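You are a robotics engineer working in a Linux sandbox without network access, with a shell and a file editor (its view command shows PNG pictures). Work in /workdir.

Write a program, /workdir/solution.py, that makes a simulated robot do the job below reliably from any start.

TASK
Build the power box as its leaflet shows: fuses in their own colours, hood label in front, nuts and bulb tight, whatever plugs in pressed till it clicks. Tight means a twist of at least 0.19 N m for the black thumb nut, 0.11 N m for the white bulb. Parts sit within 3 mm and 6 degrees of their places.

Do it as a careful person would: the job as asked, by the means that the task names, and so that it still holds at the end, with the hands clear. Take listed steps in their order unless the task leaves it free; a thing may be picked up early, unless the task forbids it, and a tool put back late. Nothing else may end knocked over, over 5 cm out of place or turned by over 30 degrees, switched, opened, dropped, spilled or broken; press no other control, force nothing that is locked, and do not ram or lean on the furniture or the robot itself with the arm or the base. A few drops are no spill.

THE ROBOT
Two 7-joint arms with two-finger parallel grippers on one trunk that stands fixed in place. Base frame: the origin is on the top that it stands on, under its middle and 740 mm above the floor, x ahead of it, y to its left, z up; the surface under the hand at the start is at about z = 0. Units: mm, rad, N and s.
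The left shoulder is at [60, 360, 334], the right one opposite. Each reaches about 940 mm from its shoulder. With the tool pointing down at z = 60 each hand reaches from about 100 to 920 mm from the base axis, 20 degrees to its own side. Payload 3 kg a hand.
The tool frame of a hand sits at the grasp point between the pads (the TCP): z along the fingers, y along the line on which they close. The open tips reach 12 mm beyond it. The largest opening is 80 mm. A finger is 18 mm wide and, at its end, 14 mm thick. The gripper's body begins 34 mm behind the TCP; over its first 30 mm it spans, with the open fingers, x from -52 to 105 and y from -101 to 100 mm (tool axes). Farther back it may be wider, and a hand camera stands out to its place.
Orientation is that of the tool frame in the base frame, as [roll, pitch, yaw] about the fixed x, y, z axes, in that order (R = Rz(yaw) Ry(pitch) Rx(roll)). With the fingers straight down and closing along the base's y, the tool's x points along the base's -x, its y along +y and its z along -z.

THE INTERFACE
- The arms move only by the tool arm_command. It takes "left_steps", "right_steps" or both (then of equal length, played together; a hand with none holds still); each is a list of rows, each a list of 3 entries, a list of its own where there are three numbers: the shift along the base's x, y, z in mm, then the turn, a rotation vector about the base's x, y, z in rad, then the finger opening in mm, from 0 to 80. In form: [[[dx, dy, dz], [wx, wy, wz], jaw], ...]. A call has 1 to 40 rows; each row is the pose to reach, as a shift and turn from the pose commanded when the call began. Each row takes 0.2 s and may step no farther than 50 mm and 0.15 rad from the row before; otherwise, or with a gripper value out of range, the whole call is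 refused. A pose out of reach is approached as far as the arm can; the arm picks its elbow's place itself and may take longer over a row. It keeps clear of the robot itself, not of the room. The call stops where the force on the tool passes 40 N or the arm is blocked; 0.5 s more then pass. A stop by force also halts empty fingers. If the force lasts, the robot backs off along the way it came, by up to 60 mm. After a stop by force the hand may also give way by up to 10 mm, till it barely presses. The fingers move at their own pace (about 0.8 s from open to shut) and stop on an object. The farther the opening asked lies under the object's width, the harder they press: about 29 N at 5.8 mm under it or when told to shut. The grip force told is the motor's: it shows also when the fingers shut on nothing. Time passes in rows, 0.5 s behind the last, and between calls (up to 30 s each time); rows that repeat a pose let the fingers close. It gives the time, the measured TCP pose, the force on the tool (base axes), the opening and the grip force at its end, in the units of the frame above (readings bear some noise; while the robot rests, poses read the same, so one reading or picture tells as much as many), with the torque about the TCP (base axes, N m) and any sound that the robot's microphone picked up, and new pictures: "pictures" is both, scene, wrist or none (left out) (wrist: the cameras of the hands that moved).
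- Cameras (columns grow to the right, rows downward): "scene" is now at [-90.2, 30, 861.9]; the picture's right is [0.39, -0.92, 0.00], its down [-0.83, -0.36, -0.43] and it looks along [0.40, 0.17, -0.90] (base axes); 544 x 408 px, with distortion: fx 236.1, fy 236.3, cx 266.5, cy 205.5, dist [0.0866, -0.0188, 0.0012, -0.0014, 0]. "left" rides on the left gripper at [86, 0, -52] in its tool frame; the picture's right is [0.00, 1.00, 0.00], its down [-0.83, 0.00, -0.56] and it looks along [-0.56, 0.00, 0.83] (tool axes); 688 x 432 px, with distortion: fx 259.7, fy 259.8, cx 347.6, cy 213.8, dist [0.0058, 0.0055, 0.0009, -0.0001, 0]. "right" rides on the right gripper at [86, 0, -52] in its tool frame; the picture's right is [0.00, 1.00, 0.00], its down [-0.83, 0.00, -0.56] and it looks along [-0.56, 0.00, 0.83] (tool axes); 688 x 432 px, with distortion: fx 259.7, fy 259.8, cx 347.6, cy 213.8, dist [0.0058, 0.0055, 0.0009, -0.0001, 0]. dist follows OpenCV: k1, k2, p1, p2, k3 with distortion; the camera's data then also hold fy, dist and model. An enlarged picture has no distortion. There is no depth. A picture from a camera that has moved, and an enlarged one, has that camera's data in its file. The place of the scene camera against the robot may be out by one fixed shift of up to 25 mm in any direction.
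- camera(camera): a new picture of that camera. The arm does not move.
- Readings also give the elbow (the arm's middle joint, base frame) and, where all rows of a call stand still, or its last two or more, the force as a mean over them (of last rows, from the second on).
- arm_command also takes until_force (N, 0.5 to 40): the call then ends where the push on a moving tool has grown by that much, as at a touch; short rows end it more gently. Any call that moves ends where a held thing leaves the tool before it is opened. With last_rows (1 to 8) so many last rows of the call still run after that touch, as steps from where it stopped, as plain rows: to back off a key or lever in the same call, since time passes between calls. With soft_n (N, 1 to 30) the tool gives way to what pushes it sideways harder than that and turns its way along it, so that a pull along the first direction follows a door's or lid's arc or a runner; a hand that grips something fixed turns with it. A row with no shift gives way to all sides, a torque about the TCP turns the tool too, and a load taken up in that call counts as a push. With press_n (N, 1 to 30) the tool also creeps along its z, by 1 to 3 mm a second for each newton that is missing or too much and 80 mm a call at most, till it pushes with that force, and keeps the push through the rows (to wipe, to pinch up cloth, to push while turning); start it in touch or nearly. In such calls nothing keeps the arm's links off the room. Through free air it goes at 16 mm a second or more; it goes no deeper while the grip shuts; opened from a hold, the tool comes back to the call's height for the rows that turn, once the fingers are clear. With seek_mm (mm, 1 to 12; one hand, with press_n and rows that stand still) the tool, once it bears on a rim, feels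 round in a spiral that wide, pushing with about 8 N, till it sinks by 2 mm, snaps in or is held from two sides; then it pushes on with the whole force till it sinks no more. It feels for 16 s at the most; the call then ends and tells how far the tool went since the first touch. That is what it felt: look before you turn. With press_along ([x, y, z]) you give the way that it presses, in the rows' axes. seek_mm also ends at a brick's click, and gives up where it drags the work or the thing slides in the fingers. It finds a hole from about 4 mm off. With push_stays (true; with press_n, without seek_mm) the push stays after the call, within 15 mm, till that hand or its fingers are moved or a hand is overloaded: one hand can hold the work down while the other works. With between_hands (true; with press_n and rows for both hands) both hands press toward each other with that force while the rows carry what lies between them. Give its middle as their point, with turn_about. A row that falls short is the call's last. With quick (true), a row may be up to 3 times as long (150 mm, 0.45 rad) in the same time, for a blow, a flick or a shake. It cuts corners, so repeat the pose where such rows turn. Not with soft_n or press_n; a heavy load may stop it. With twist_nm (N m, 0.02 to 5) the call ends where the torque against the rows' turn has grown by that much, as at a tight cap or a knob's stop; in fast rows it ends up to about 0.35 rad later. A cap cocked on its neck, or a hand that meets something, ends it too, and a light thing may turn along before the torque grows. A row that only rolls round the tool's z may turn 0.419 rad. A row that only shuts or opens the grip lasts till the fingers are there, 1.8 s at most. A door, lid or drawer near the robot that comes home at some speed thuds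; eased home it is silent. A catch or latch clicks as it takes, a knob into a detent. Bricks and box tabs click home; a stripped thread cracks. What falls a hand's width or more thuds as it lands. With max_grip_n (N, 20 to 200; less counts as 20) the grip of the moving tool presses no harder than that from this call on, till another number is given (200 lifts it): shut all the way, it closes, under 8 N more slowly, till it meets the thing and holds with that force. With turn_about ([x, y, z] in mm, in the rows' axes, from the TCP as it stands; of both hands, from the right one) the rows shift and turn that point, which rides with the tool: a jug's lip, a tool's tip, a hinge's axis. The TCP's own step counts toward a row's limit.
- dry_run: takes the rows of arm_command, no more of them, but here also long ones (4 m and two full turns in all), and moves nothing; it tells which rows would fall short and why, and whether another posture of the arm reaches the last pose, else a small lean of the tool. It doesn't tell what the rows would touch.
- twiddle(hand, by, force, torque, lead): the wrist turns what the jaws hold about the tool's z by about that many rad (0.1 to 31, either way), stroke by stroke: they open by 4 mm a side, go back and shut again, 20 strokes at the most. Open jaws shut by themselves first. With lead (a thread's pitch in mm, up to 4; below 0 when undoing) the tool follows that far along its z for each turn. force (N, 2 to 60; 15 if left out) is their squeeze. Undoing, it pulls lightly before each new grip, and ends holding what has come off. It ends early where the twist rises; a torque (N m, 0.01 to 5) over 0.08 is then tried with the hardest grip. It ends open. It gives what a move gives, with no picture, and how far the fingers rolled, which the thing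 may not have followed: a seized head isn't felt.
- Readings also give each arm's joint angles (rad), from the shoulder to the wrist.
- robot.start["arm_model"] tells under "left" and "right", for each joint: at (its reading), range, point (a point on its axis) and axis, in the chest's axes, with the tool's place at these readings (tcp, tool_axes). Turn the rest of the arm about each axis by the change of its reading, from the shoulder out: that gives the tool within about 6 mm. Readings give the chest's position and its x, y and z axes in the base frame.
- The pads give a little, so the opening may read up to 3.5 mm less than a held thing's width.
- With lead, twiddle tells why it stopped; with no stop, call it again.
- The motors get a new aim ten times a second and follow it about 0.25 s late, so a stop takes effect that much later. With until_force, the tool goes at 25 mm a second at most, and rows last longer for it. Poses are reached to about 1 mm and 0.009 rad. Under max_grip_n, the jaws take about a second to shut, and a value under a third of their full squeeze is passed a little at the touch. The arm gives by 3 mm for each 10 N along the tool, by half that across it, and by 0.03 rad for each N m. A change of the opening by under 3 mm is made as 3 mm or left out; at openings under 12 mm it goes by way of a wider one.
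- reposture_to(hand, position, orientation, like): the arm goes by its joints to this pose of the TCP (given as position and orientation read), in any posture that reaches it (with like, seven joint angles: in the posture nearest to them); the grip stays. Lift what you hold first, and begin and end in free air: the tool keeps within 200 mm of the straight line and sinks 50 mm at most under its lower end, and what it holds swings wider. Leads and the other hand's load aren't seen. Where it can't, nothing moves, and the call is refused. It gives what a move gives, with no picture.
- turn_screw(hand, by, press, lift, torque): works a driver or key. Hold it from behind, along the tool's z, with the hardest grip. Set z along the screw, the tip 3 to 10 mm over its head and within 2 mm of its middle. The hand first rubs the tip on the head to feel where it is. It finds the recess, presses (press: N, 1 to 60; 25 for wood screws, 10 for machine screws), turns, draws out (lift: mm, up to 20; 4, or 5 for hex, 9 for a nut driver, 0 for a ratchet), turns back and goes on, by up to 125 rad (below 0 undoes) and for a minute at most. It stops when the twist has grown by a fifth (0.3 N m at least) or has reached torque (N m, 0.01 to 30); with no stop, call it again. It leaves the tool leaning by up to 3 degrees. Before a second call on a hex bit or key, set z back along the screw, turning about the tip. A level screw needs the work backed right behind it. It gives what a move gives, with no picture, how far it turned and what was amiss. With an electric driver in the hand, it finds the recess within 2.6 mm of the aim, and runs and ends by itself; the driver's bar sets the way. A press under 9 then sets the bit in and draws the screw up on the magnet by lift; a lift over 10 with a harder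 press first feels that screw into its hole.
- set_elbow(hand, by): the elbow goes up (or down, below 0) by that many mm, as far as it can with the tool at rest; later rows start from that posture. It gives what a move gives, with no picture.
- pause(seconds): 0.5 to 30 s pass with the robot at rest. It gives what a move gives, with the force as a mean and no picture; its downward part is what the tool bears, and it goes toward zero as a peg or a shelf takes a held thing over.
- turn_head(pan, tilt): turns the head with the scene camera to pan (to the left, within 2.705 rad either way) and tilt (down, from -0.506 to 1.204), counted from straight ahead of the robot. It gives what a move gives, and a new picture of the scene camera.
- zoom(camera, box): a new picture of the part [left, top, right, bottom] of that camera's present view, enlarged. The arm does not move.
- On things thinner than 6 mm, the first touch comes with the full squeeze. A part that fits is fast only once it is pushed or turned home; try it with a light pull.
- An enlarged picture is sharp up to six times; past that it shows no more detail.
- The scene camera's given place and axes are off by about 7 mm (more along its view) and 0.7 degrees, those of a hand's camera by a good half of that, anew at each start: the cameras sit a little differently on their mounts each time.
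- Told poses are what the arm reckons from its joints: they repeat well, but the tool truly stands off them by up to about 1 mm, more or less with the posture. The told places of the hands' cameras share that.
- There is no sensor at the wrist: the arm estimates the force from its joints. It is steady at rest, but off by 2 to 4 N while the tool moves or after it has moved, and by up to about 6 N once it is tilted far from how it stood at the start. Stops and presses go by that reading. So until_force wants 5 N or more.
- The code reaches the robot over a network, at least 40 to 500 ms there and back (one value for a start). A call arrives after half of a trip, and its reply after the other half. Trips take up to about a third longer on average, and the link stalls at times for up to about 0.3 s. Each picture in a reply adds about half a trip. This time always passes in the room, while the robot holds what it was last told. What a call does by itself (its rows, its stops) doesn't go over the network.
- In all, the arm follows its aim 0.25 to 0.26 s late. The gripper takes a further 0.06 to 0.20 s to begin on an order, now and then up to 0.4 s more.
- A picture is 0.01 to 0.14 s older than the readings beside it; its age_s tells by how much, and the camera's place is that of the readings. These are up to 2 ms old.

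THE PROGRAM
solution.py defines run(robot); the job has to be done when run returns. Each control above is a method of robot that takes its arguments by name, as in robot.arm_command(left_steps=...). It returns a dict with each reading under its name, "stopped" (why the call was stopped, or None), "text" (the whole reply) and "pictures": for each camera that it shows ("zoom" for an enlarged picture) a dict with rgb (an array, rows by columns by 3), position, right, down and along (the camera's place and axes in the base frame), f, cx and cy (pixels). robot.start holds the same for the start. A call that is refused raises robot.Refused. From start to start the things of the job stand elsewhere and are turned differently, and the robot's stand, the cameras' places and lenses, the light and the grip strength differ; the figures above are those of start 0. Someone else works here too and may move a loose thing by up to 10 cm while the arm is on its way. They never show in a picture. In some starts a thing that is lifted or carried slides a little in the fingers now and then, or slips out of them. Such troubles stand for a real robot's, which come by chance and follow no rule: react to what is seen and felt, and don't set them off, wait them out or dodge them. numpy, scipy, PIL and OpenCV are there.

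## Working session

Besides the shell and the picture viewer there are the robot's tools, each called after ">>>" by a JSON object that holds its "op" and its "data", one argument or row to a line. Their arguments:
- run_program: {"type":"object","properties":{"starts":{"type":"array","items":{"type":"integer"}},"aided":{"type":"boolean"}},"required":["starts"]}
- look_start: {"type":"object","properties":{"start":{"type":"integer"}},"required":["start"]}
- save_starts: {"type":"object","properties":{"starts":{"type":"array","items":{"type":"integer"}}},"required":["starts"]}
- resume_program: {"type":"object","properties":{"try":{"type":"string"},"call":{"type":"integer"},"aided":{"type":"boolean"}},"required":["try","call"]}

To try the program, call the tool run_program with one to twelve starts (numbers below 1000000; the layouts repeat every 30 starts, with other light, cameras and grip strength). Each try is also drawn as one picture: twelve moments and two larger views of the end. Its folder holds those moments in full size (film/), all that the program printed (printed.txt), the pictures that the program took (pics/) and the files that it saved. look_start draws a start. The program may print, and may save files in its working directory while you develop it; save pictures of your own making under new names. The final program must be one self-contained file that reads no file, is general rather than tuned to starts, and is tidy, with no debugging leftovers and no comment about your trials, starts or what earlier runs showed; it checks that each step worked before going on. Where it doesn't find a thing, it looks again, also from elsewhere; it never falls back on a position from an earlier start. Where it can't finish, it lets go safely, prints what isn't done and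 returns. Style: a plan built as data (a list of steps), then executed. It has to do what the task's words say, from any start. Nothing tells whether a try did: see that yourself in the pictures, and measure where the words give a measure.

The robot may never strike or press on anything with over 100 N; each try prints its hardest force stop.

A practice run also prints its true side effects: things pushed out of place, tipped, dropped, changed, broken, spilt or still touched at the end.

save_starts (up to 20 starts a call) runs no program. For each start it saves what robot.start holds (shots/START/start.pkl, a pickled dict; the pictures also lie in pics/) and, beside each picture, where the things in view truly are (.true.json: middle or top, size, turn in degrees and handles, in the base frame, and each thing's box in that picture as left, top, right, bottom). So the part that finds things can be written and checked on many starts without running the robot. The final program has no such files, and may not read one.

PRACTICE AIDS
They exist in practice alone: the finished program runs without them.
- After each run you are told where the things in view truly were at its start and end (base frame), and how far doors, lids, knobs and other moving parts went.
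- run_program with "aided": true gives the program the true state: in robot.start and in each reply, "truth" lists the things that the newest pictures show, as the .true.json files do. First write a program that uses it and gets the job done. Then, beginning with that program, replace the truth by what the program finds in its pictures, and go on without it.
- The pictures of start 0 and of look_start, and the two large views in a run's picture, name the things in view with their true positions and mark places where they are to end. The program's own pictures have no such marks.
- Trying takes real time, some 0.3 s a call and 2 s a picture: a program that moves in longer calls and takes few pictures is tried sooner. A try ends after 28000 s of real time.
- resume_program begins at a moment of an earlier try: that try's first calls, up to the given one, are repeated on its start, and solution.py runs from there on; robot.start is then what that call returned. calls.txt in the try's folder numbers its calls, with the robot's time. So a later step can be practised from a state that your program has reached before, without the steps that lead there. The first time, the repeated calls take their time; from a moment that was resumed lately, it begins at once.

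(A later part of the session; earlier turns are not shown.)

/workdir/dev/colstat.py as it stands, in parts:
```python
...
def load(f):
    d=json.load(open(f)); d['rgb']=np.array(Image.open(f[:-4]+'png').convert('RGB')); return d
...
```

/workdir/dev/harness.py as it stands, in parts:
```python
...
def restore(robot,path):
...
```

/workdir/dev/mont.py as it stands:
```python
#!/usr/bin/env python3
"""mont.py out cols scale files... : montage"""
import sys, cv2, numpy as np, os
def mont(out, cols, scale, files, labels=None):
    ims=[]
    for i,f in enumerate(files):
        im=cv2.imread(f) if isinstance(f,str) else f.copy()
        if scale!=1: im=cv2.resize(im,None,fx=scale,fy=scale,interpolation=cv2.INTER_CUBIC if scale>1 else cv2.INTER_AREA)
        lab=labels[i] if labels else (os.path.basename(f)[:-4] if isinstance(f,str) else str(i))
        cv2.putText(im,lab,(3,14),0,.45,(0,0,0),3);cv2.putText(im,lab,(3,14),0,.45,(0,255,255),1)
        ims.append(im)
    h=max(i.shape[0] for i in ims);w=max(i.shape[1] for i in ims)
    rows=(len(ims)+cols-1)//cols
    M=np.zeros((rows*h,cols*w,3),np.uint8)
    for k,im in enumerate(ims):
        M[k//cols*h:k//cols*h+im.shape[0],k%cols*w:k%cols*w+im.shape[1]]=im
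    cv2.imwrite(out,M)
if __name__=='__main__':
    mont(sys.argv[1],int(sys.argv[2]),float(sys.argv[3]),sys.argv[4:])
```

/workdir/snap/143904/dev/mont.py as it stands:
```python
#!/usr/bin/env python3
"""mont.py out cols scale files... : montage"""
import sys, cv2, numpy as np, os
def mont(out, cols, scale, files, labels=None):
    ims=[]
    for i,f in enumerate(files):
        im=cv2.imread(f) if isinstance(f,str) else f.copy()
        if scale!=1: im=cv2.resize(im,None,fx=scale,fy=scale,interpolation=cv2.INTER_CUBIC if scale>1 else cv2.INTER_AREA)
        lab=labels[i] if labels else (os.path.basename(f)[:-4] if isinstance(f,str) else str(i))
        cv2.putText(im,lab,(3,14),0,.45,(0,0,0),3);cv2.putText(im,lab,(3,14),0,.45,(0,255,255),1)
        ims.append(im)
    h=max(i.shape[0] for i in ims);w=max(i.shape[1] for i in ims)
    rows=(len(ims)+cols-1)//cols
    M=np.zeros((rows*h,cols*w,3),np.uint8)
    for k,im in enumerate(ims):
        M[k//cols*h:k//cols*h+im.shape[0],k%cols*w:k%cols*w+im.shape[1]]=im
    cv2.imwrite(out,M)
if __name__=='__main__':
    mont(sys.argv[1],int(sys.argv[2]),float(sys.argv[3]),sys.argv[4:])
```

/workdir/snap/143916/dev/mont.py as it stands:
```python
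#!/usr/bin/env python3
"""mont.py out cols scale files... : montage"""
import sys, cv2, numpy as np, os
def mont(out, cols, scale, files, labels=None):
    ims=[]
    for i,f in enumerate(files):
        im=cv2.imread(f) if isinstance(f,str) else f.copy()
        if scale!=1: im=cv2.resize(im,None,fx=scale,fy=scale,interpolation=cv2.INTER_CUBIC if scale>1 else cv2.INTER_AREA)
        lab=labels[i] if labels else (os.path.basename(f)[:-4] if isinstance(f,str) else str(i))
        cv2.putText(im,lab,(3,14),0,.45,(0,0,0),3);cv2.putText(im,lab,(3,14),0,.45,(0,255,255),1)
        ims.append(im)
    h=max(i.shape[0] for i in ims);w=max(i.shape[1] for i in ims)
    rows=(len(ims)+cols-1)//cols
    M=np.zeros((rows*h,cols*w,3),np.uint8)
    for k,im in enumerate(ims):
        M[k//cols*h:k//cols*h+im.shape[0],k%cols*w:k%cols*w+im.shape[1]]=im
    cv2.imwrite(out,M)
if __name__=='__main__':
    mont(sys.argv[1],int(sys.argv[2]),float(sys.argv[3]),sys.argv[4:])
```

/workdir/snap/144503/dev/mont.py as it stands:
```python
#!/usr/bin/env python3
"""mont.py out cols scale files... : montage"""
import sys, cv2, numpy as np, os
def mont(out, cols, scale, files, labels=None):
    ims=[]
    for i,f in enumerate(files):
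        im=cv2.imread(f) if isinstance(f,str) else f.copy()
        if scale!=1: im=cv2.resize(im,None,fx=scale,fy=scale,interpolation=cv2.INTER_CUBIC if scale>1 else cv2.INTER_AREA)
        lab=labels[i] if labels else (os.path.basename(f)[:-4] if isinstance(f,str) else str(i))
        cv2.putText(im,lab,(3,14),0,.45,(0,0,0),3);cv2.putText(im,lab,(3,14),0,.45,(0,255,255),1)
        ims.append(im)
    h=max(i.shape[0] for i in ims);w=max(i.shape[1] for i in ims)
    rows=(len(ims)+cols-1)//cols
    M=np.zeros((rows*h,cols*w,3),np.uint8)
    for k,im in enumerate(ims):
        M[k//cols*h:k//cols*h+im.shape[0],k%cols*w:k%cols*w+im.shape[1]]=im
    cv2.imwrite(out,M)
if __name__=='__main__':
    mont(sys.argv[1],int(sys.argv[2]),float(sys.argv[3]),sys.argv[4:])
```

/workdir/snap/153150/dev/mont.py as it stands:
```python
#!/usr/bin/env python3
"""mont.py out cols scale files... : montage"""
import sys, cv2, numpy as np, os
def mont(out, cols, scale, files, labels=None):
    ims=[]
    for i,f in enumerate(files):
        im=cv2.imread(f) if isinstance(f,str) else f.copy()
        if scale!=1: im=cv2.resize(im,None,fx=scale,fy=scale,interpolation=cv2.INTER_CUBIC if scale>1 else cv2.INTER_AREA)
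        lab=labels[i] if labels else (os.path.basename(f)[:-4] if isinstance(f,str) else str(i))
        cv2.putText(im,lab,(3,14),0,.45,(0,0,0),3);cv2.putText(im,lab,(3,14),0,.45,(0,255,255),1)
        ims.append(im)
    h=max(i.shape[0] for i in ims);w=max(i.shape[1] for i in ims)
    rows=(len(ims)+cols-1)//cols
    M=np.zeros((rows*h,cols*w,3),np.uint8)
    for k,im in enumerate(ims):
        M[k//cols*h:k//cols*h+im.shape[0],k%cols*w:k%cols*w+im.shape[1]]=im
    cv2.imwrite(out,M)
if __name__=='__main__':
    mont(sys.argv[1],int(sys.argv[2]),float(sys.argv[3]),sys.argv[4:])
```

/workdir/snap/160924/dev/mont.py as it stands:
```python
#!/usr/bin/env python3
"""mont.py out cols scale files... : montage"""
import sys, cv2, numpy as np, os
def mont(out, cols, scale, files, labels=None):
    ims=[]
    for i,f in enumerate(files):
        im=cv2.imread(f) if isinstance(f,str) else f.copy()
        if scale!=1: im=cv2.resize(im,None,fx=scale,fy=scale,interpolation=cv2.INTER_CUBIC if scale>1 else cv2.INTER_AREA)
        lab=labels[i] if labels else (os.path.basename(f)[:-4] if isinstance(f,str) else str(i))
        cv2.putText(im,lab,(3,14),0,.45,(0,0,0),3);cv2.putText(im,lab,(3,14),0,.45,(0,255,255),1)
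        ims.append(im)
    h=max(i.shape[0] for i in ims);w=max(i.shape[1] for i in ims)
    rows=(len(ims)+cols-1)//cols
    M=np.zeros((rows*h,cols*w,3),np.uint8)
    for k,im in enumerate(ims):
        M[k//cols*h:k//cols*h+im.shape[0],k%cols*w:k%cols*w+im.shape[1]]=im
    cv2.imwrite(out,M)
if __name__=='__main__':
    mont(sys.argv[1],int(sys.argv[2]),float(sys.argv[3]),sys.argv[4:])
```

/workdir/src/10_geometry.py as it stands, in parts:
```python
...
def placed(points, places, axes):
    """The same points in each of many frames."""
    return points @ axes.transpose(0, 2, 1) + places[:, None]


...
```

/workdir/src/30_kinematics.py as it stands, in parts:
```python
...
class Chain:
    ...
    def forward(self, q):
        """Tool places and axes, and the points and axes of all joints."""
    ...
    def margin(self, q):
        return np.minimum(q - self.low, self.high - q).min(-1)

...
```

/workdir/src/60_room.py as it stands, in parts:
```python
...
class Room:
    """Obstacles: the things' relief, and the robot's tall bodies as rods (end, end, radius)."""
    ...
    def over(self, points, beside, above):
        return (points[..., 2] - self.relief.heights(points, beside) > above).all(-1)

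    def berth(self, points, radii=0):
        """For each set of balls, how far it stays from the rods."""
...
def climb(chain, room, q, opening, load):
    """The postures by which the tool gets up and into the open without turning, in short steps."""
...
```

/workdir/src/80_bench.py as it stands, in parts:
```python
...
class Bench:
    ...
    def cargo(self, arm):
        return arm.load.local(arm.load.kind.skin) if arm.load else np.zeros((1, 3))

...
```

```bash
cd /workdir && cat dev/ctx.sh && grep -n "SETBACK" runs/042_start143/log.txt | head -8 && awk '/==== done red fuse/{f=1} f{print}' runs/042_start143/log.txt | head -70 | cut -c1-210
```

```text
#!/bin/bash
# ctx.sh run : short context of each setback
grep -v -E 'arm_co [lr] [1-4]x\([-0-9. ]*r[0-9.]* j[0-9]*\) -> [^a-z]*t [^a-z]* w [-0-9. ]*$' $1/log.txt | sed 's/ Tz .*//; s/ cpu [0-9]*//; s/ F [-0-9. ]* w / w /; s/  */ /g' | grep -B${2:-6} -A${3:-0} -E '!! SETBACK|REFUSED' | cut -c1-${4:-190}
368:!! SETBACK the chassis isn't where it was
386:!! SETBACK the chassis isn't where it was
404:!! SETBACK the chassis isn't where it was
422:!! SETBACK the chassis isn't where it was
440:!! SETBACK the chassis isn't where it was
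458:!! SETBACK the chassis isn't where it was
476:!! SETBACK the chassis isn't where it was
494:!! SETBACK the chassis isn't where it was
==== done red fuse into the red holder
== state 0278 call 278
-- take blue fuse [ 461.2 -165.5    7.9] [-2.5 -0.8 -1.1] left cost 1.4 jaw 15 [ 456.  -164.7   37.2] [ -1.7 -38.3 178.5] cpu 51
279 arm_co l 1x(0.7 0.1 29.7 r0.0 j15) -> t 337.4 243.3 65.7 114.7 F 1.7 -2.1 1.0 w 15.4 0.2 Tz 0.28
280 repost l  -> t 339.0 380.6 -53.5 84.0 F -0.8 -0.5 0.1 w 15.4 0.0 Tz 0.2 q 1.189 0.496 -0.113 2.101 -0.717 0.965 -0.696
281 repost l  -> t 340.5 455.2 -165.1 117.3 F 1.3 1.3 0.3 w 15.4 0.2 Tz -0.07 q 1.278 0.574 -0.342 1.974 -1.049 0.407 -1.215
282 arm_co l 1x(0.8 0.4 -30.1 r0.2 j15) -> t 341.3 456.7 -164.5 87.3 F 0.3 0.3 0.0 w 15.4 0.1 Tz 0.07
   examine left 17
   fit check_neighbours rack 0.59 n280 [-0.3  2.3  0.  -0.  -0.1  0.1] 
   fit check_neighbours charger board 0.81 n340 [-1.1  2.8 -0.2 -0.2  0.1 -0.2] 
   search blue fuse 0.82 s0.87 bonus 0.08 [ 459.  -161.6    8. ] [176.5  -0.5  -0. ] [-2.2  3.9 -0.   1.3  1.2 -0.9]
284 arm_co l 1x(-2.3 3.2 0.0 r2.0 j15) -> t 343.0 453.8 -161.3 86.7 F -0.2 1.2 1.5 w 15.4 0.1 Tz 0.01
285 arm_co l 1x(0.6 -0.0 -27.3 r0.2 j15) -> t 343.8 454.9 -161.3 60.2 F -0.2 0.0 1.0 w 15.4 0.1 Tz -0.03
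   fit reach_for blue fuse 0.87 n433 [ 0.  -0.1  0.  -0.1  0.1  0. ] 
287 arm_co l 1x(-0.4 -0.1 -0.8 r0.1 j15) -> t 344.9 455.0 -161.2 58.8 F -0.1 -0.5 1.3 w 15.4 0.0 Tz 0.06
288 arm_co l 1x(-0.5 -0.2 0.6 r0.1 j15) -> t 345.7 453.6 -161.3 59.4 F 0.0 0.0 1.3 w 15.4 0.0 Tz -0.04
289 arm_co l 3x(0.9 -0.1 -22.0 r0.4 j15) until_force=8 -> t 347.1 455.3 -161.8 37.7 F -0.1 -1.8 2.3 w 15.4 0.1 Tz 0.23
290 arm_co l 1x(-0.8 0.4 -0.3 r0.1 j15) -> t 348.0 454.0 -161.0 37.6 F 0.0 -1.8 2.4 w 15.4 0.0 Tz 0.23
291 arm_co l 1x(0.5 -0.4 -0.2 r0.1 j15) -> t 348.8 455.3 -162.0 37.5 F -0.2 -1.4 1.8 w 15.4 0.1 Tz 0.14
292 arm_co l 1x(0.0 0.0 0.0 r0.0 j0) -> t 349.8 455.2 -161.9 37.4 F -0.1 -1.1 1.9 w 8.4 42.6 Tz 0.11
293 arm_co l 2x(0.0 0.0 50.0 r0.0 j0) -> t 350.8 454.1 -161.0 86.9 F 0.0 -0.3 -2.2 w 8.4 43.5 Tz 0.09
   fit check_hold blue fuse 0.83 0.83 0.83 n216 [ 0.2  0.4  0.1  0.  -0.6 -0.1] 
== state 0294 call 294
-- deliver  blue fuse [ 458.3 -160.8   57.6] [-3.5  0.2 -0.1] cpu 53
295 repost l  -> t 353.4 331.2 60.3 148.8 F 18.4 -6.4 1.1 w 11.9 42.6 Tz -0.58 q 0.929 0.164 0.066 2.372 -0.445 1.154 -0.354
296 arm_co l 1x(-4.7 2.9 -3.7 r2.6 j0) -> t 354.2 329.0 60.5 147.4 F 26.0 -10.8 4.0 w 12.5 43.4 Tz -0.74
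297 arm_co l 1x(-2.5 2.7 -2.3 r0.5 j0) -> t 355.0 326.9 63.2 145.0 F 25.7 -13.1 4.7 w 12.1 43.2 Tz -0.41
   fit check_hold blue fuse 0.27 0.44 0.38 n231 [ 0.8 -1.1  0.6  0.6 -0.5 -0.3] 
   fit check_host chassis 0.06 0.06 n1272 [0. 0. 0. 0. 0. 0.] FAILED
!! SETBACK the chassis isn't where it was
== state 0299 call 299
-- find_again  chassis [289.6 148.    0.2] [-93.9  -0.1  -0.1] cpu 53
-- relocate chassis [289.6 148.    0.2] [-93.9  -0.1  -0.1] cpu 53
300 repost l  -> t 357.5 322.0 116.1 342.5 F -0.5 -1.4 -2.4 w 8.4 42.8 Tz -0.04 q 0.689 -0.192 0.068 2.222 -0.009 1.707 -0.024
301 arm_co l 1x(0.2 0.0 0.1 r0.3 j0) -> t 358.3 322.0 116.2 342.7 F -0.3 -1.5 -2.1 w 8.4 43.2 Tz -0.03
   search chassis 0.13 s0.18 bonus 0.08 [172.9 191.7  -0.2] [-119.1    0.1    0.3] 
306 repost l  -> t 361.7 322.6 223.5 355.4 F 0.5 -1.0 -3.6 w 8.4 43.0 Tz 0.13 q 0.412 -0.51 0.028 2.471 0.059 1.621 -0.403
307 arm_co l 1x(0.3 -0.3 -0.0 r0.4 j0) -> t 362.6 323.0 222.3 355.7 F 0.5 -1.1 -3.8 w 8.4 43.3 Tz 0.09
   search chassis 0.13 s0.19 bonus 0.08 [174.3 190.3   0.1] [-117.4   -0.3   -0.7] 
312 repost l  -> t 366.7 465.7 290.5 503.1 F -1.4 -1.7 -3.3 w 8.4 43.3 Tz -0.03 q 0.201 -0.051 -0.075 1.655 0.084 2.128 0.152
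313 arm_co l 1x(-0.1 -0.1 0.8 r0.2 j0) -> t 367.5 465.5 290.5 504.5 F -1.1 -0.9 -3.6 w 8.4 43.3 Tz 0.03
   search chassis 0.64 s0.66 bonus 0.08 [190.2 184.3   0.6] [-109.5   -0.    -0.2] 
-- deliver  blue fuse [463.5 291.3 475.7] [179.6   2.1  -1. ] cpu 58
323 repost l  -> t 372.6 202.3 93.5 146.7 F 1.0 -0.5 4.0 w 8.4 42.8 Tz -0.06 q 1.07 -0.061 0.199 2.681 -0.387 1.094 -0.37
324 arm_co l 1x(0.4 0.5 -2.0 r0.7 j0) -> t 373.4 203.0 93.6 145.6 F 1.8 -2.1 7.2 w 8.4 43.5 Tz 0.0
   fit check_hold blue fuse 0.38 0.57 0.54 n219 [-0.2 -0.1 -0.5 -3.3 -1.   0.2] 
   fit check_host chassis 0.28 0.28 n1259 [0. 0. 0. 0. 0. 0.] FAILED
!! SETBACK the chassis isn't where it was
== state 0326 call 326
-- find_again  chassis [190.2 184.3   0.6] [-109.5   -0.    -0.2] cpu 58
-- relocate chassis [190.2 184.3   0.6] [-109.5   -0.    -0.2] cpu 58
327 repost l  -> t 376.0 222.5 152.1 342.4 F -1.9 -0.3 -3.6 w 8.4 43.1 Tz 0.02 q 0.826 -0.49 0.038 2.499 0.058 1.726 0.061
328 arm_co l 1x(0.4 0.1 0.2 r0.2 j0) -> t 376.8 223.3 152.3 342.6 F -1.8 -0.7 -3.7 w 8.4 43.1 Tz 0.02
   search chassis 0.00 s0.00 bonus 0.08 [803.8 187.3   0. ] [45.2  0.   0. ] 
333 repost l  -> t 379.7 325.7 151.7 337.2 F -1.5 -0.4 -3.5 w 8.4 42.8 Tz 0.02 q 0.613 -0.093 0.024 2.169 0.042 1.885 -0.241
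334 arm_co l 1x(0.2 -0.2 -0.1 r0.2 j0) -> t 380.5 325.7 150.7 336.6 F -0.5 -0.1 -4.2 w 8.4 43.4 Tz 0.15
   search chassis 0.00 s0.00 bonus 0.08 [747.3 266.1   0. ] [-102.7    0.     0. ] 
339 repost l  -> t 383.6 465.7 290.9 503.7 F -0.9 -1.3 -5.0 w 8.4 43.1 Tz 0.01 q 0.339 -0.047 -0.208 1.648 0.079 2.135 0.159
340 arm_co l 1x(-0.1 -0.5 0.2 r0.2 j0) -> t 384.4 465.9 289.8 503.6 F 0.0 -1.2 -4.2 w 8.4 43.4 Tz 0.04
   search chassis 0.63 s0.67 bonus 0.08 [190.4 184.1   0.3] [-109.5   -0.    -0.2] 
-- deliver  blue fuse [464.8 291.  474.4] [179.9   4.6  -2.7] cpu 61
350 repost l  -> t 389.5 202.5 92.7 144.7 F 0.5 -0.9 -2.6 w 8.4 43.1 Tz 0.17 q 0.88 -0.024 0.389 2.648 -0.374 1.133 -0.389
351 arm_co l 1x(0.7 0.5 0.0 r0.5 j0) -> t 390.3 204.2 93.6 145.3 F 0.2 -0.8 -2.5 w 8.4 43.5 Tz 0.22
   fit check_hold blue fuse 0.56 0.58 0.89 n211 [-0.1  3.  -2.2 -1.8  3.1 -0.1] 
   fit check_host chassis 0.30 0.32 n1223 [0. 0. 0. 0. 0. 0.] FAILED
!! SETBACK the chassis isn't where it was
== state 0353 call 353
-- find_again  chassis [190.4 184.1   0.3] [-109.5   -0.    -0.2] cpu 62
-- relocate chassis [190.4 184.1   0.3] [-109.5   -0.    -0.2] cpu 62
354 repost l  -> t 392.8 223.1 151.7 342.8 F -0.5 0.2 -4.3 w 8.4 43.2 Tz 0.02 q 0.782 -0.489 0.077 2.496 0.068 1.73 0.052
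```

```bash
cd /workdir && ls runs/042_start143 | grep -E "^s02(8|9)" ; rm -f dev/v/a.png; python dev/mont.py dev/v/a.png 3 0.6 runs/042_start143/s028[0-9]*.jpg runs/042_start143/s029*.jpg
```

```text
s0283_check_neighbours_chargerboard.jpg
s0283_check_neighbours_rack.jpg
s0283_search_bluefuse.jpg
s0286_reach_for_bluefuse.jpg
s0294_check_hold_bluefuse.jpg
s0298_check_hold_bluefuse.jpg
s0299_check_host_chassis.jpg
```

View /workdir/dev/v/a.png

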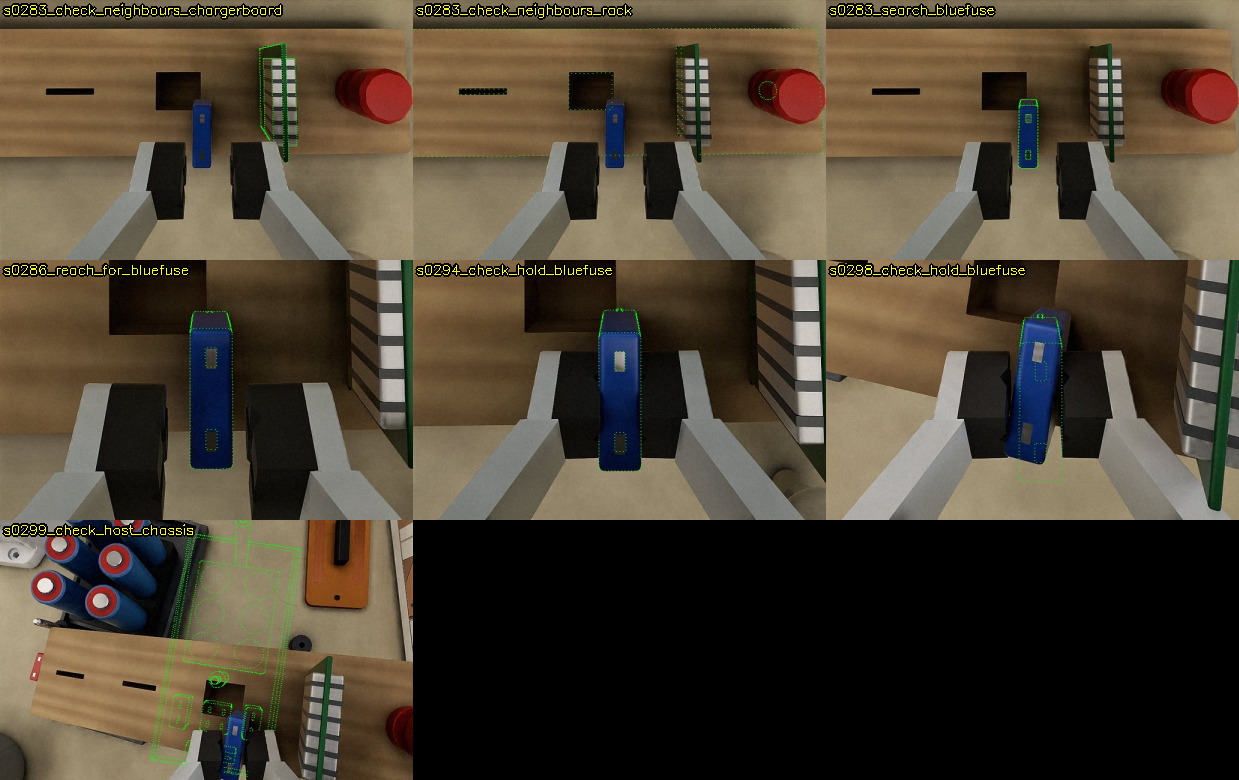

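```bash
cd /workdir && awk '/==== done contact plate/{f=1} f{print}' runs/042_start123/log.txt | grep -v "^== state" | head -75 | sed 's/ cpu [0-9]*//; s/  */ /g' | cut -c1-200
```

```text
==== done contact plate over the studs
-- take thumb nut [300.1 52.5 -0.2] [172.9 0.2 -0. ] right cost 0.0 jaw 31 [300. 52.5 14.8] [ -22.1 -0.2 -179.9]
385 repost r -> t 497.2 300.3 52.6 124.4 F 1.4 -0.2 0.8 w 65.6 0.0 Tz 0.11 q 0.873 0.175 0.164 2.478 -0.066 0.489 -1.667
386 arm_co r 1x(0.0 0.0 0.0 r0.0 j31) -> t 498.5 300.2 52.6 124.3 F 1.2 -0.2 0.7 w 30.7 0.0 Tz 0.13
387 arm_co r 1x(-0.2 -0.1 -29.5 r0.0 j31) -> t 499.4 300.4 52.3 95.4 F 3.2 0.1 -0.8 w 30.7 0.0 Tz 0.19
388 arm_co r 1x(-0.4 0.2 -30.6 r0.1 j31) -> t 500.3 299.9 52.8 65.0 F 2.4 -0.4 -1.6 w 30.7 0.2 Tz 0.09
 examine right 18
 fit check_neighbours rack 0.66 n31 [-0.8 -0.3 -0. -0. -0. 0. ] 
 search thumb nut 0.87 s0.77 bonus 0.1 [300. 53.2 0.2] [172.1 1.6 0.1] [-0.2 0.8 0.2 -0.3 -1.4 -0. ]
390 arm_co r 1x(-0.3 0.5 0.0 r1.4 j31) -> t 502.3 299.3 52.9 64.6 F 0.3 -0.2 -1.1 w 30.7 0.2 Tz 0.21
391 arm_co r 1x(0.3 0.4 -27.4 r0.1 j31) -> t 503.3 299.4 53.4 37.7 F 0.4 -1.9 -2.9 w 30.7 0.1 Tz 0.03
 fit reach_for thumb nut 0.74 n395 [ 0.2 0.2 -0. -0.3 -0.1 0.1] 
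393 arm_co r 1x(0.4 0.1 -0.5 r0.2 j31) -> t 504.5 300.1 54.0 36.6 F -0.5 -1.9 -0.1 w 30.7 0.1 Tz 0.14
394 arm_co r 1x(-0.3 -0.5 0.6 r0.2 j31) -> t 505.4 299.8 52.7 37.6 F -0.5 -1.6 -1.3 w 30.7 0.0 Tz 0.15
395 arm_co r 3x(-0.0 0.8 -22.4 r0.2 j31) until_force=8 -> t 507.0 299.8 53.6 15.1 F 2.5 -0.6 0.9 w 30.7 0.1 Tz 0.29
396 arm_co r 1x(0.0 0.0 0.0 r0.0 j0) -> t 508.1 299.9 53.5 15.0 F 2.8 -1.6 -1.4 w 25.0 29.9 Tz 0.2
397 arm_co r 2x(0.0 0.0 50.0 r0.0 j0) -> t 509.1 299.6 53.4 65.0 F 1.7 -1.4 -2.8 w 25.0 29.3 Tz 0.29
 fit check_hold thumb nut 0.71 0.70 0.72 n170 [0.5 1. 0. 0.1 0.3 0. ] 
-- deliver thumb nut [300.5 54.4 50.3] [172.9 1.5 0.1]
399 arm_co r 13x(0.2 0.4 389.8 r0.0 j0) -> t 513.4 299.4 54.5 455.2 F 1.9 -1.4 -3.1 w 25.0 29.6 Tz -0.04
400 repost r -> t 515.6 310.2 159.2 451.2 F 0.3 -0.4 -1.9 w 25.0 29.1 Tz 0.23 q 0.602 0.23 0.717 1.51 -0.415 1.693 -2.665
401 repost r -> t 517.9 280.1 290.1 460.5 F 1.3 -0.4 -1.7 w 25.0 28.7 Tz 0.05 q 0.532 0.857 1.407 1.049 -0.867 1.784 -3.616
402 arm_co r 11x(-21.0 85.0 -286.4 r0.0 j0) -> t 520.8 259.4 375.6 174.0 F 2.0 -1.2 -0.9 w 25.0 29.5 Tz 0.06
403 arm_co r 1x(-0.3 20.7 -21.1 r0.1 j0) -> t 521.6 258.8 395.8 152.9 F 1.2 -0.9 -0.9 w 25.0 28.7 Tz 0.01
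 fit check_hold thumb nut 0.35 0.69 0.69 n200 [ 1. 0.6 0. 0. -1. -0.1] 
 fit check_host chassis 0.59 0.59 n872 [-0.4 0.2 0.3 -0.1 0.1 -0.1] 
406 arm_co r 1x(-0.6 0.1 0.2 r1.1 j0) -> t 523.6 258.5 395.8 152.4 F 1.8 -0.9 -2.2 w 25.0 28.2 Tz 0.14
407 arm_co r 4x(-0.3 0.1 -33.8 r0.3 j0) until_force=8 -> t 525.6 257.8 396.2 118.8 F 1.3 -0.9 -1.9 w 25.0 29.2 Tz 0.18
 fit enter chassis 0.78 n94 [ 0.3 0.2 -0. -0. -0.1 -0. ] 
409 arm_co r 1x(0.7 -0.1 -0.7 r0.2 j0) -> t 526.9 258.8 396.4 118.9 F 0.5 -1.0 -2.4 w 25.0 28.9 Tz -0.05
410 arm_co r 1x(-0.3 -0.3 -0.8 r0.3 j0) -> t 527.8 258.3 395.6 117.5 F 2.1 -1.8 -2.0 w 25.0 29.4 Tz 0.02
411 arm_co r 4x(0.2 0.5 -16.4 r0.3 j0) until_force=6 -> t 529.2 258.4 396.2 109.3 F 1.7 -0.8 -1.4 w 25.0 29.4 touch Tz 0.02
412 arm_co r 2x(0.1 -0.1 -8.2 r0.5 j0) until_force=6 -> t 530.3 258.4 396.2 109.3 F 1.5 -0.6 -1.1 w 25.0 29.1 touch Tz 0.16
413 arm_co r 1x(0.0 0.0 0.0 r0.0 j32) -> t 531.4 258.3 396.2 109.2 F 1.5 -0.8 -1.4 w 31.0 0.1 Tz 0.18
414 arm_co r 1x(0.0 0.0 40.0 r0.0 j32) -> t 532.3 258.9 396.6 148.7 F 1.6 -0.4 -3.4 w 31.0 0.0 Tz 0.03
 fit inspect chassis 0.59 n854 [-0.3 0. -0.1 0. 0.1 0. ] 
 fit inspect thumb nut 0.69 0.70 n200 [-0.6 1.3 1.1 -0.7 -0.3 0.1] 
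-- screw thumb nut [257.4 397.4 95.6] [-45.8 -1. -0.3]
417 arm_co r 1x(-0.5 -21.3 20.6 r0.0 j32) -> t 534.6 258.3 374.3 169.5 F 0.4 0.4 -1.8 w 31.0 0.0 Tz 0.28
418 repost r -> t 535.6 257.6 376.5 177.3 F 2.2 -1.7 -3.2 w 31.0 0.0 Tz 0.12 q 0.709 1.225 1.171 1.096 -1.068 1.4 -3.526
419 arm_co r 1x(-0.2 21.1 -21.0 r0.3 j32) -> t 536.7 256.5 397.3 156.9 F 2.0 -0.5 -2.4 w 31.0 0.2 Tz 0.15
420 arm_co r 1x(0.9 0.3 0.0 r0.5 j32) -> t 537.5 258.2 397.7 157.2 F 1.0 -0.6 -1.6 w 31.0 0.0 Tz 0.18
421 arm_co r 1x(-0.8 -0.1 -0.9 r0.4 j32) -> t 538.4 258.1 397.8 155.8 F -0.3 -0.3 -2.1 w 31.0 0.0 Tz 0.14
 fit reach_for thumb nut 0.69 n200 [-0.3 0.4 1. 0.1 0.1 0.1] 
423 arm_co r 1x(-0.9 0.2 0.0 r0.3 j32) -> t 539.6 256.9 398.1 156.0 F 1.0 -1.8 -3.0 w 31.0 0.1 Tz 0.05
424 arm_co r 1x(0.3 -0.1 -26.7 r0.7 j32) -> t 540.5 256.8 398.1 130.1 F 1.1 -0.4 -1.0 w 31.0 0.0 Tz 0.14
 fit reach_for thumb nut 0.67 n401 [ 0.8 -2.2 -2.3 0.6 -0.2 0.1] 
426 arm_co r 1x(1.2 -2.3 -3.1 r0.6 j32) -> t 541.7 257.5 395.3 125.5 F 2.0 0.1 -2.0 w 31.0 0.2 Tz 0.22
427 arm_co r 1x(0.5 0.5 1.5 r0.2 j32) -> t 542.6 258.3 396.0 126.6 F 0.7 -0.2 -1.9 w 31.0 0.0 Tz 0.13
428 arm_co r 3x(-0.3 -0.2 -21.6 r0.2 j32) until_force=8 -> t 544.1 258.2 395.8 105.5 F 2.4 -1.3 -2.3 w 31.0 0.0 Tz 0.14
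429 arm_co r 1x(-0.2 0.0 -0.5 r0.2 j32) -> t 545.0 258.4 395.8 105.6 F 2.1 -0.5 -2.9 w 31.0 0.0 Tz 0.07
430 arm_co r 1x(-0.4 0.0 -0.6 r0.4 j32) -> t 545.9 257.8 395.1 104.3 F 1.7 -0.8 -1.3 w 31.0 0.1 Tz 0.26
431 arm_co r 9x(0.0 0.0 0.0 r165.0 j15) twist_nm=0.25 -> t 547.2 258.3 396.7 104.7 F 3.8 2.7 -2.7 w 25.3 29.1 right hand out of reach, approached as far as the arm can: row 2 (row 2: the arm would mee
432 arm_co r 2x(0.0 0.0 0.0 r4.0 j31) -> t 548.5 257.2 396.2 104.5 F 1.6 0.5 -2.8 w 31.4 0.1 Tz -0.04
433 arm_co r 1x(0.6 -1.1 -0.2 r0.2 j31) -> t 549.3 257.7 395.3 104.5 F 2.1 1.0 -3.3 w 31.4 0.0 Tz -0.14
434 arm_co r 9x(0.0 0.0 0.0 r165.0 j15) twist_nm=0.25 -> t 551.6 258.9 394.3 104.1 F 1.3 0.6 -0.4 w 25.3 28.8 right hand out of reach, approached as far as the arm can: row 3 (row 3: the arm would mee
435 arm_co r 2x(0.0 0.0 0.0 r14.6 j31) -> t 553.1 258.7 394.3 104.1 F 3.5 -0.4 -3.3 w 31.4 0.2 Tz 0.19
436 arm_co r 1x(-0.9 0.8 0.2 r0.2 j31) -> t 553.9 258.0 395.2 103.7 F 3.4 -0.9 -3.3 w 31.4 0.1 Tz 0.21
437 arm_co r 1x(-0.2 -0.1 0.6 r0.1 j31) -> t 554.8 258.1 395.2 104.8 F 3.2 -1.8 -2.9 w 31.4 0.0 Tz 0.18
438 arm_co r 2x(0.0 0.0 0.0 r5.7 j15) -> t 556.2 258.5 395.7 104.7 F 4.4 1.5 -0.9 w 25.0 28.2 Tz -0.07
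439 arm_co r 2x(0.0 0.0 0.0 r5.7 j15) -> t 557.3 258.5 395.7 104.7 F 4.6 3.1 -1.4 w 25.0 27.5 right hand out of reach, approached as far as the arm can: row 2 (row 2: the arm would meet the robot's bo
440 arm_co r 2x(0.0 0.0 0.0 r5.7 j15) -> t 558.5 258.5 395.7 104.7 F 4.4 3.0 -1.2 w 25.0 28.5 right hand out of reach, approached as far as the arm can: row 2 (row 2: the arm would meet the robot's bo
441 arm_co r 2x(0.0 0.0 0.0 r5.7 j15) -> t 559.5 258.5 395.7 104.7 F 4.4 3.1 -1.4 w 25.0 27.5 right hand out of reach, approached as far as the arm can: row 2 (row 2: the arm would meet the robot's bo
442 arm_co r 2x(0.0 0.0 0.0 r5.7 j15) -> t 560.6 258.5 395.7 104.7 F 4.6 3.0 -1.2 w 25.0 28.1 right hand out of reach, approached as far as the arm can: row 2 (row 2: the arm would meet the robot's bo
443 arm_co r 2x(0.0 0.0 0.0 r5.7 j15) -> t 561.7 258.4 395.7 104.7 F 4.6 3.2 -1.4 w 25.0 28.2 right hand out of reach, approached as far as the arm can: row 2 (row 2: the arm would meet the robot's bo
444 arm_co r 2x(0.0 0.0 0.0 r5.1 j31) -> t 563.4 257.5 395.2 104.7 F 0.9 -0.1 -1.6 w 31.0 0.1 Tz 0.21
445 arm_co r 9x(0.0 0.0 0.0 r165.0 j15) twist_nm=0.25 -> t 564.8 258.6 395.6 105.0 F 2.6 2.5 -1.6 w 25.3 29.2 right hand out of reach, approached as far as the arm can: row 2 (row 2: the arm would mee
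446 arm_co r 2x(0.0 0.0 0.0 r4.9 j31) -> t 566.1 257.3 395.2 105.2 F 2.8 -0.4 -2.2 w 31.4 0.0 Tz 0.16
447 arm_co r 9x(0.0 0.0 0.0 r165.0 j15) twist_nm=0.25 -> t 567.4 258.6 395.2 104.8 F 4.0 2.2 -1.6 w 25.3 28.7 right hand out of reach, approached as far as the arm can: row 2 (row 2: the arm would mee
448 arm_co r 2x(0.0 0.0 0.0 r5.0 j31) -> t 568.7 257.6 394.9 105.3 F 1.2 -2.5 -3.2 w 31.4 0.2 Tz 0.0
449 arm_co r 9x(0.0 0.0 0.0 r165.0 j15) twist_nm=0.25 -> t 570.1 258.7 394.9 105.1 F 3.8 -0.9 -1.0 w 25.0 27.7 right hand out of reach, approached as far as the arm can: row 2 (row 2: the arm would me
450 arm_co r 2x(0.0 0.0 0.0 r4.9 j31) -> t 571.4 257.5 394.9 104.9 F 2.2 0.9 -2.8 w 31.0 0.0 Tz 0.12
451 arm_co r 9x(0.0 0.0 0.0 r165.0 j15) twist_nm=0.25 -> t 572.7 258.7 395.3 105.0 F 3.0 3.0 -1.3 w 24.6 27.9 right hand out of reach, approached as far as the arm can: row 2 (row 2: the arm would mee
452 arm_co r 2x(0.0 0.0 0.0 r5.3 j31) -> t 574.2 257.9 395.0 105.5 F 3.0 -0.3 -1.8 w 30.7 0.1 Tz 0.13
453 arm_co r 1x(-0.1 0.1 -1.2 r0.2 j31) -> t 575.1 258.1 394.7 104.0 F 2.8 -0.4 -1.3 w 30.7 0.0 Tz 0.1
```

```bash
cd /workdir && awk '/==== done charger/{f=1} f{print}' runs/042_start139/log.txt | head -42 | sed 's/ cpu [0-9]*//; s/  */ /g; s/ Tz .*//' | cut -c1-170; echo; tail -32 runs/042_start140/log.txt | head -3;  grep -B14 -m1 SETBACK runs/042_start140/log.txt | sed 's/ cpu [0-9]*//; s/  */ /g' | cut -c1-200
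```

```text
==== done charger board into its slot
== state 0375 call 375
-- take contact plate [463.9 357.3 0. ] [88.9 0.1 0.1] right cost 0.1 jaw 65 [463.9 357.4 21. ] [ -1.1 -22.4 179.9]
376 repost r -> t 477.0 463.6 357.0 100.9 F -1.4 -0.6 0.0 w 54.5 0.0
377 arm_co r 1x(0.0 0.0 0.0 r0.0 j65) -> t 478.0 463.6 357.0 100.9 F -1.4 -0.6 0.1 w 64.5 0.1
378 arm_co r 1x(0.3 0.4 -29.9 r0.2 j65) -> t 478.9 464.6 357.6 71.3 F -1.8 0.2 -0.2 w 64.5 0.0
 examine right 3
 fit check_neighbours chassis 0.51 n66 [-0. 0.6 -0. -0. 0. -0.4] 
 search contact plate 0.77 s0.60 bonus 0.08 [463.5 359.9 -0.3] [-91.2 0. -0.2] [-0.4 2.5 -0.3 0.1 0.1 -0. ]
380 arm_co r 1x(-1.0 2.2 0.0 r0.4 j65) -> t 480.2 463.2 359.6 71.7 F -1.5 -0.5 -0.7 w 64.5 0.1
381 arm_co r 1x(0.4 0.2 -29.0 r0.2 j65) -> t 481.1 463.6 360.0 41.9 F -1.0 -0.4 -0.1 w 64.5 0.1
 fit reach_for contact plate 0.61 n1088 [ 0.1 -0. 0. 0.1 -0. -0. ] 
383 arm_co r 1x(0.0 -0.2 0.9 r0.4 j65) -> t 482.2 463.6 360.0 43.2 F -0.9 0.0 -0.2 w 64.5 0.1
384 arm_co r 1x(0.0 -0.2 -0.4 r0.4 j65) -> t 483.0 463.7 360.0 43.3 F -1.4 -0.5 0.3 w 64.5 0.0
385 arm_co r 3x(-0.1 -0.2 -22.5 r0.3 j65) until_force=8 -> t 484.4 463.4 359.9 20.6 F -0.6 1.0 1.8 w 64.4 0.1
386 arm_co r 1x(0.0 0.0 0.0 r0.0 j0) -> t 486.0 463.5 359.7 20.6 F -1.0 0.0 1.7 w 59.7 33.0
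387 arm_co r 2x(0.0 0.0 50.0 r0.0 j0) -> t 487.1 463.6 359.4 69.6 F -1.2 0.5 -1.6 w 59.7 33.3
 fit check_hold contact plate 0.56 0.56 0.56 n539 [ 0. 0.3 -0. 0.2 -0.1 -0.7] 
== state 0388 call 388
-- deliver contact plate [463.7 359.7 48.8] [88.2 -0.3 -0. ]
389 arm_co r 1x(-0.1 -0.8 28.7 r0.0 j0) -> t 488.7 463.3 358.7 98.5 F -1.1 0.2 -1.2 w 59.7 32.7
390 repost r -> t 491.0 310.0 288.2 152.4 F -0.8 -0.3 0.0 w 9.8 0.1 stopped (right hand): the held thing left the tool; the commanded pose is now the measured one
!! SETBACK the contact plate slipped out of the fingers
== state 0390 call 390
-- find_again contact plate [310.3 288.6 0.9] [93.6 -0.4 -0.5]
391 repost r -> t 492.9 269.8 250.7 219.8 F 0.9 0.4 -0.5 w 0.0 23.6
392 arm_co r 1x(0.4 -0.2 -0.0 r0.3 j0) -> t 493.7 270.5 249.8 219.8 F 0.3 0.5 -0.5 w 0.0 23.9
 examine right 3
 fit check_neighbours chassis 0.63 n915 [-1.5 0. -0.1 0.1 0.1 0.5] 
 search contact plate 0.60 s0.41 bonus 0.08 [422.9 287.4 -0. ] [-100.2 -0.4 -0.4] [123.5 7.7 -86.7 -0.3 0.4 -14.6]
-- relocate contact plate [299.5 279.7 86.6] [-85.6 -0.1 -0. ]
394 repost r -> t 495.6 270.7 250.1 261.0 F -0.4 0.4 -1.5 w 0.0 23.4
395 arm_co r 1x(-0.5 0.4 0.2 r0.2 j0) -> t 496.3 269.2 250.7 260.8 F 0.7 0.3 -1.0 w 0.0 23.6
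 search contact plate 0.61 s0.41 bonus 0.08 [422.7 287.1 -0. ] [79.5 0.5 0.3] 
-- take contact plate [422.7 287.1 -0. ] [79.5 0.5 0.3] right cost 0.0 jaw 65 [422.8 287.2 19. ] [-10.5 0.3 179.5]
400 repost r -> t 499.8 422.8 287.7 69.3 F -0.6 0.9 2.8 w 0.0 23.8
401 arm_co r 1x(0.0 0.0 0.0 r0.0 j65) -> t 501.2 422.8 287.3 69.1 F -0.5 0.7 2.4 w 64.6 0.1
402 arm_co r 1x(-0.0 -0.1 -0.1 r0.2 j65) -> t 502.0 422.8 287.0 68.7 F 0.0 0.4 2.6 w 64.6 0.1
 examine right 3
 fit check_neighbours chassis 0.40 n541 [0. 0. 0. 0. 0. 0.] FAILED
 fit check_neighbours thumb nut 0.68 n189 [-1.1 0.5 -0.6 0.1 -0. -0.2] 
 search contact plate 0.45 s0.18 bonus 0.08 [410.8 279.4 -0.2] [76.7 -0. 0.1] [-11.9 -7.7 -0.2 0.5 -0.2 -2.8]

-- set_down left cost 0.0 jaw 38 [ 315.3 -149.9   59.7] [  29.9   -0.1 -179.8] cpu 147
!! SETBACK there is no clear way
== state 0237 call 237
226 arm_co l 5x(-0.2 0.6 -22.1 r0.1 j0) until_force=6 -> t 327.2 283.0 135.5 90.8 F -0.6 -0.3 0.1 w 31.5 29.5 left hand out of reach, approached as far as the arm can: row 2 (row 2: the arm would meet
227 arm_co l 5x(0.0 0.0 0.0 r0.0 j0) press_n=10 seek_mm=3 -> t 339.9 282.9 135.4 90.8 F -0.2 -0.4 0.1 w 31.5 28.8 left hand out of reach, approached as far as the arm can: row 1, 2, 3, 4, 5 (row 1: th
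228 arm_co l 1x(0.0 0.0 5.0 r0.0 j0) -> t 340.9 282.6 135.3 95.6 F -0.6 -0.2 -2.2 w 31.5 28.9 Tz -0.07
 fit check_hold cell 0.76 0.76 0.76 n411 [ 0.1 -0. 0.1 0. -0.1 0. ] 
230 arm_co l 1x(-0.2 0.6 -0.8 r0.7 j0) until_force=8 -> t 342.4 282.6 135.4 95.1 F 0.1 -0.2 -0.8 w 31.5 29.4 Tz 0.2
 fit enter chassis 0.76 n286 [ 0.3 0. 0.1 0. -0. 0. ] 
232 arm_co l 1x(0.1 0.5 -0.8 r0.3 j0) -> t 343.8 282.9 136.6 94.0 F -0.4 -1.4 -0.5 w 31.5 28.5 Tz 0.13
233 arm_co l 1x(-0.2 -0.7 0.3 r0.3 j0) -> t 344.8 283.3 135.6 94.5 F -0.9 0.3 0.4 w 31.5 29.4 Tz 0.12
234 arm_co l 5x(-0.6 0.3 -22.7 r0.2 j0) until_force=6 -> t 345.7 283.3 135.6 93.3 F -0.3 1.2 0.3 w 31.5 29.2 left hand out of reach, approached as far as the arm can: row 1 (row 1: the arm would meet 
235 arm_co l 5x(0.0 0.0 0.0 r0.0 j0) press_n=10 seek_mm=5 -> t 358.5 283.1 135.8 90.2 F -0.1 0.0 1.6 w 31.5 29.3 left hand out of reach, approached as far as the arm can: row 1, 2, 3, 4, 5 (row 1: the
236 arm_co l 1x(0.0 0.0 5.0 r0.0 j0) -> t 359.5 283.1 135.6 95.3 F 0.1 -0.7 -1.0 w 31.5 29.2 Tz 0.05
 fit check_hold cell 0.75 0.76 0.76 n415 [-0.2 0. -0.1 0.1 0.1 0. ] 
-- put_aside 
-- set_down left cost 0.0 jaw 38 [ 315.1 -100.4 59.7] [ -75.1 -0.1 -179.8]
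!! SETBACK there is no clear way
```

```bash
cd /workdir && grep -m3 "would meet" runs/042_start140/log.txt | cut -c1-330; grep -B22 -m1 "would meet" runs/042_start140/log.txt | grep -E "^--|repost" | cut -c1-200; cat > dev/t3.py <<'EOF'
from harness import *
b=restore(None,'/workdir/runs/'+sys.argv[1]+'.pkl')
for arm in b.arms:
    room=b.room(arm,standing=True); q=arm.q[None]
    print(arm.side,arm.q,arm.tool,'parked',arm.parked,'load',arm.load and arm.load.kind.name)
    balls=arm.chain.balls(q)[:,3:]; hb=placed(HAND_BALLS[:,:3],*arm.chain.forward(q)[:2])
    for k,rod in enumerate(room.rods):
        r=Room(None,[rod])
        a=[r.berth(balls[:,i:i+1],LINK_RADII[3+i])[0] for i in range(6)]; h=[r.berth(hb[:,i:i+1],HAND_BALLS[i,3])[0] for i in range(len(HAND_BALLS))]
        if min(a+h)<40: print('   rod',k,'arm %d %.1f'%(np.argmin(a),min(a)),'hand',HAND_BALLS[np.argmin(h)],'%.1f'%min(h))
    print('   over',room.over(arm.chain.balls(q),62,62),'margin',arm.chain.margin(q), 'climb',len(climb(arm.chain,room,arm.q,arm.opening,b.cargo(arm))))
EOF
cd dev; python t3.py 042_start140/state_0237; ls ../runs/042_start123/state_04*; cat pr.py | head -30
```

```text
219 arm_co l 5x(0.6 0.1 -22.9 r0.3 j0) until_force=6 -> t 320.4 282.5 135.5 92.5 F 0.1 -0.6 -0.1 w 31.5 29.1 left hand out of reach, approached as far as the arm can: row 2 (row 2: the arm would meet the robot's body; short by 7.0 mm and 0.0 rad) Tz 0.01
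226 arm_co l 5x(-0.2 0.6 -22.1 r0.1 j0) until_force=6 -> t 327.2 283.0 135.5 90.8 F -0.6 -0.3 0.1 w 31.5 29.5 left hand out of reach, approached as far as the arm can: row 2 (row 2: the arm would meet the robot's body; short by 5.0 mm and 0.0 rad) Tz 0.15
227 arm_co l 5x(0.0 0.0 0.0 r0.0 j0) press_n=10 seek_mm=3 -> t 339.9 282.9 135.4 90.8 F -0.2 -0.4 0.1 w 31.5 28.8 left hand out of reach, approached as far as the arm can: row 1, 2, 3, 4, 5 (row 1: the arm would meet the robot's body; short by 0.0 mm and 0.0 rad) Tz 0.16
-- deliver  cell [ 272.7 -174.    50.3] [44.6 -0.3  0.4] cpu 63
209 repost l  -> t 308.2 317.9 80.0 231.0 F -0.5 -0.8 -2.0 w 31.6 28.8 Tz -0.14 q -1.208 0.777 2.004 2.676 -0.831 1.035 -3.571
left [-1.14  0.27  1.69  2.92 -0.86  0.37 -3.63] [283.1 135.6  95.3] [-107.1    0.2 -179.7] parked False load cell
   over [ True] margin [0.02] climb 1
right [-2.06  0.05 -0.14  1.85  0.    1.25 -0.  ] [-277.9 -825.3  391.3] [  54.1   -0.6 -179.7] parked True load None
   over [ True] margin [0.8] climb 3
../runs/042_start123/state_0416.pkl
../runs/042_start123/state_0496.pkl
from harness import *
import collections
S=[];RP=[]
for f in sorted(glob.glob('/workdir/runs/041*/probe.pkl')):
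    d=pickle.load(open(f,'rb')); C={s:Chain(m,Frame(p,np.array(a).T)) for s,(m,p,a) in d['chains'].items()}
    for s in d['S']+d['RP']: s['c']=C[s['side']]; s['oc']=C['left' if s['side']=='right' else 'right']
    S+=d['S']; RP+=d['RP']
class A: pass
def rods(c,q): a=A(); a.chain=c; return Arm.rods(a,q)
def cur(s,q=None):
    q=s['q'] if q is None else q
    room=Room(None,[*TRUNK,*rods(s['oc'],s['oq'])]); P,R,_,_=s['c'].forward(q[None])
    return room.hand_berth(P,R)[0],room.berth(s['c'].balls(q[None])[:,3:],LINK_RADII[3:])[0]
```

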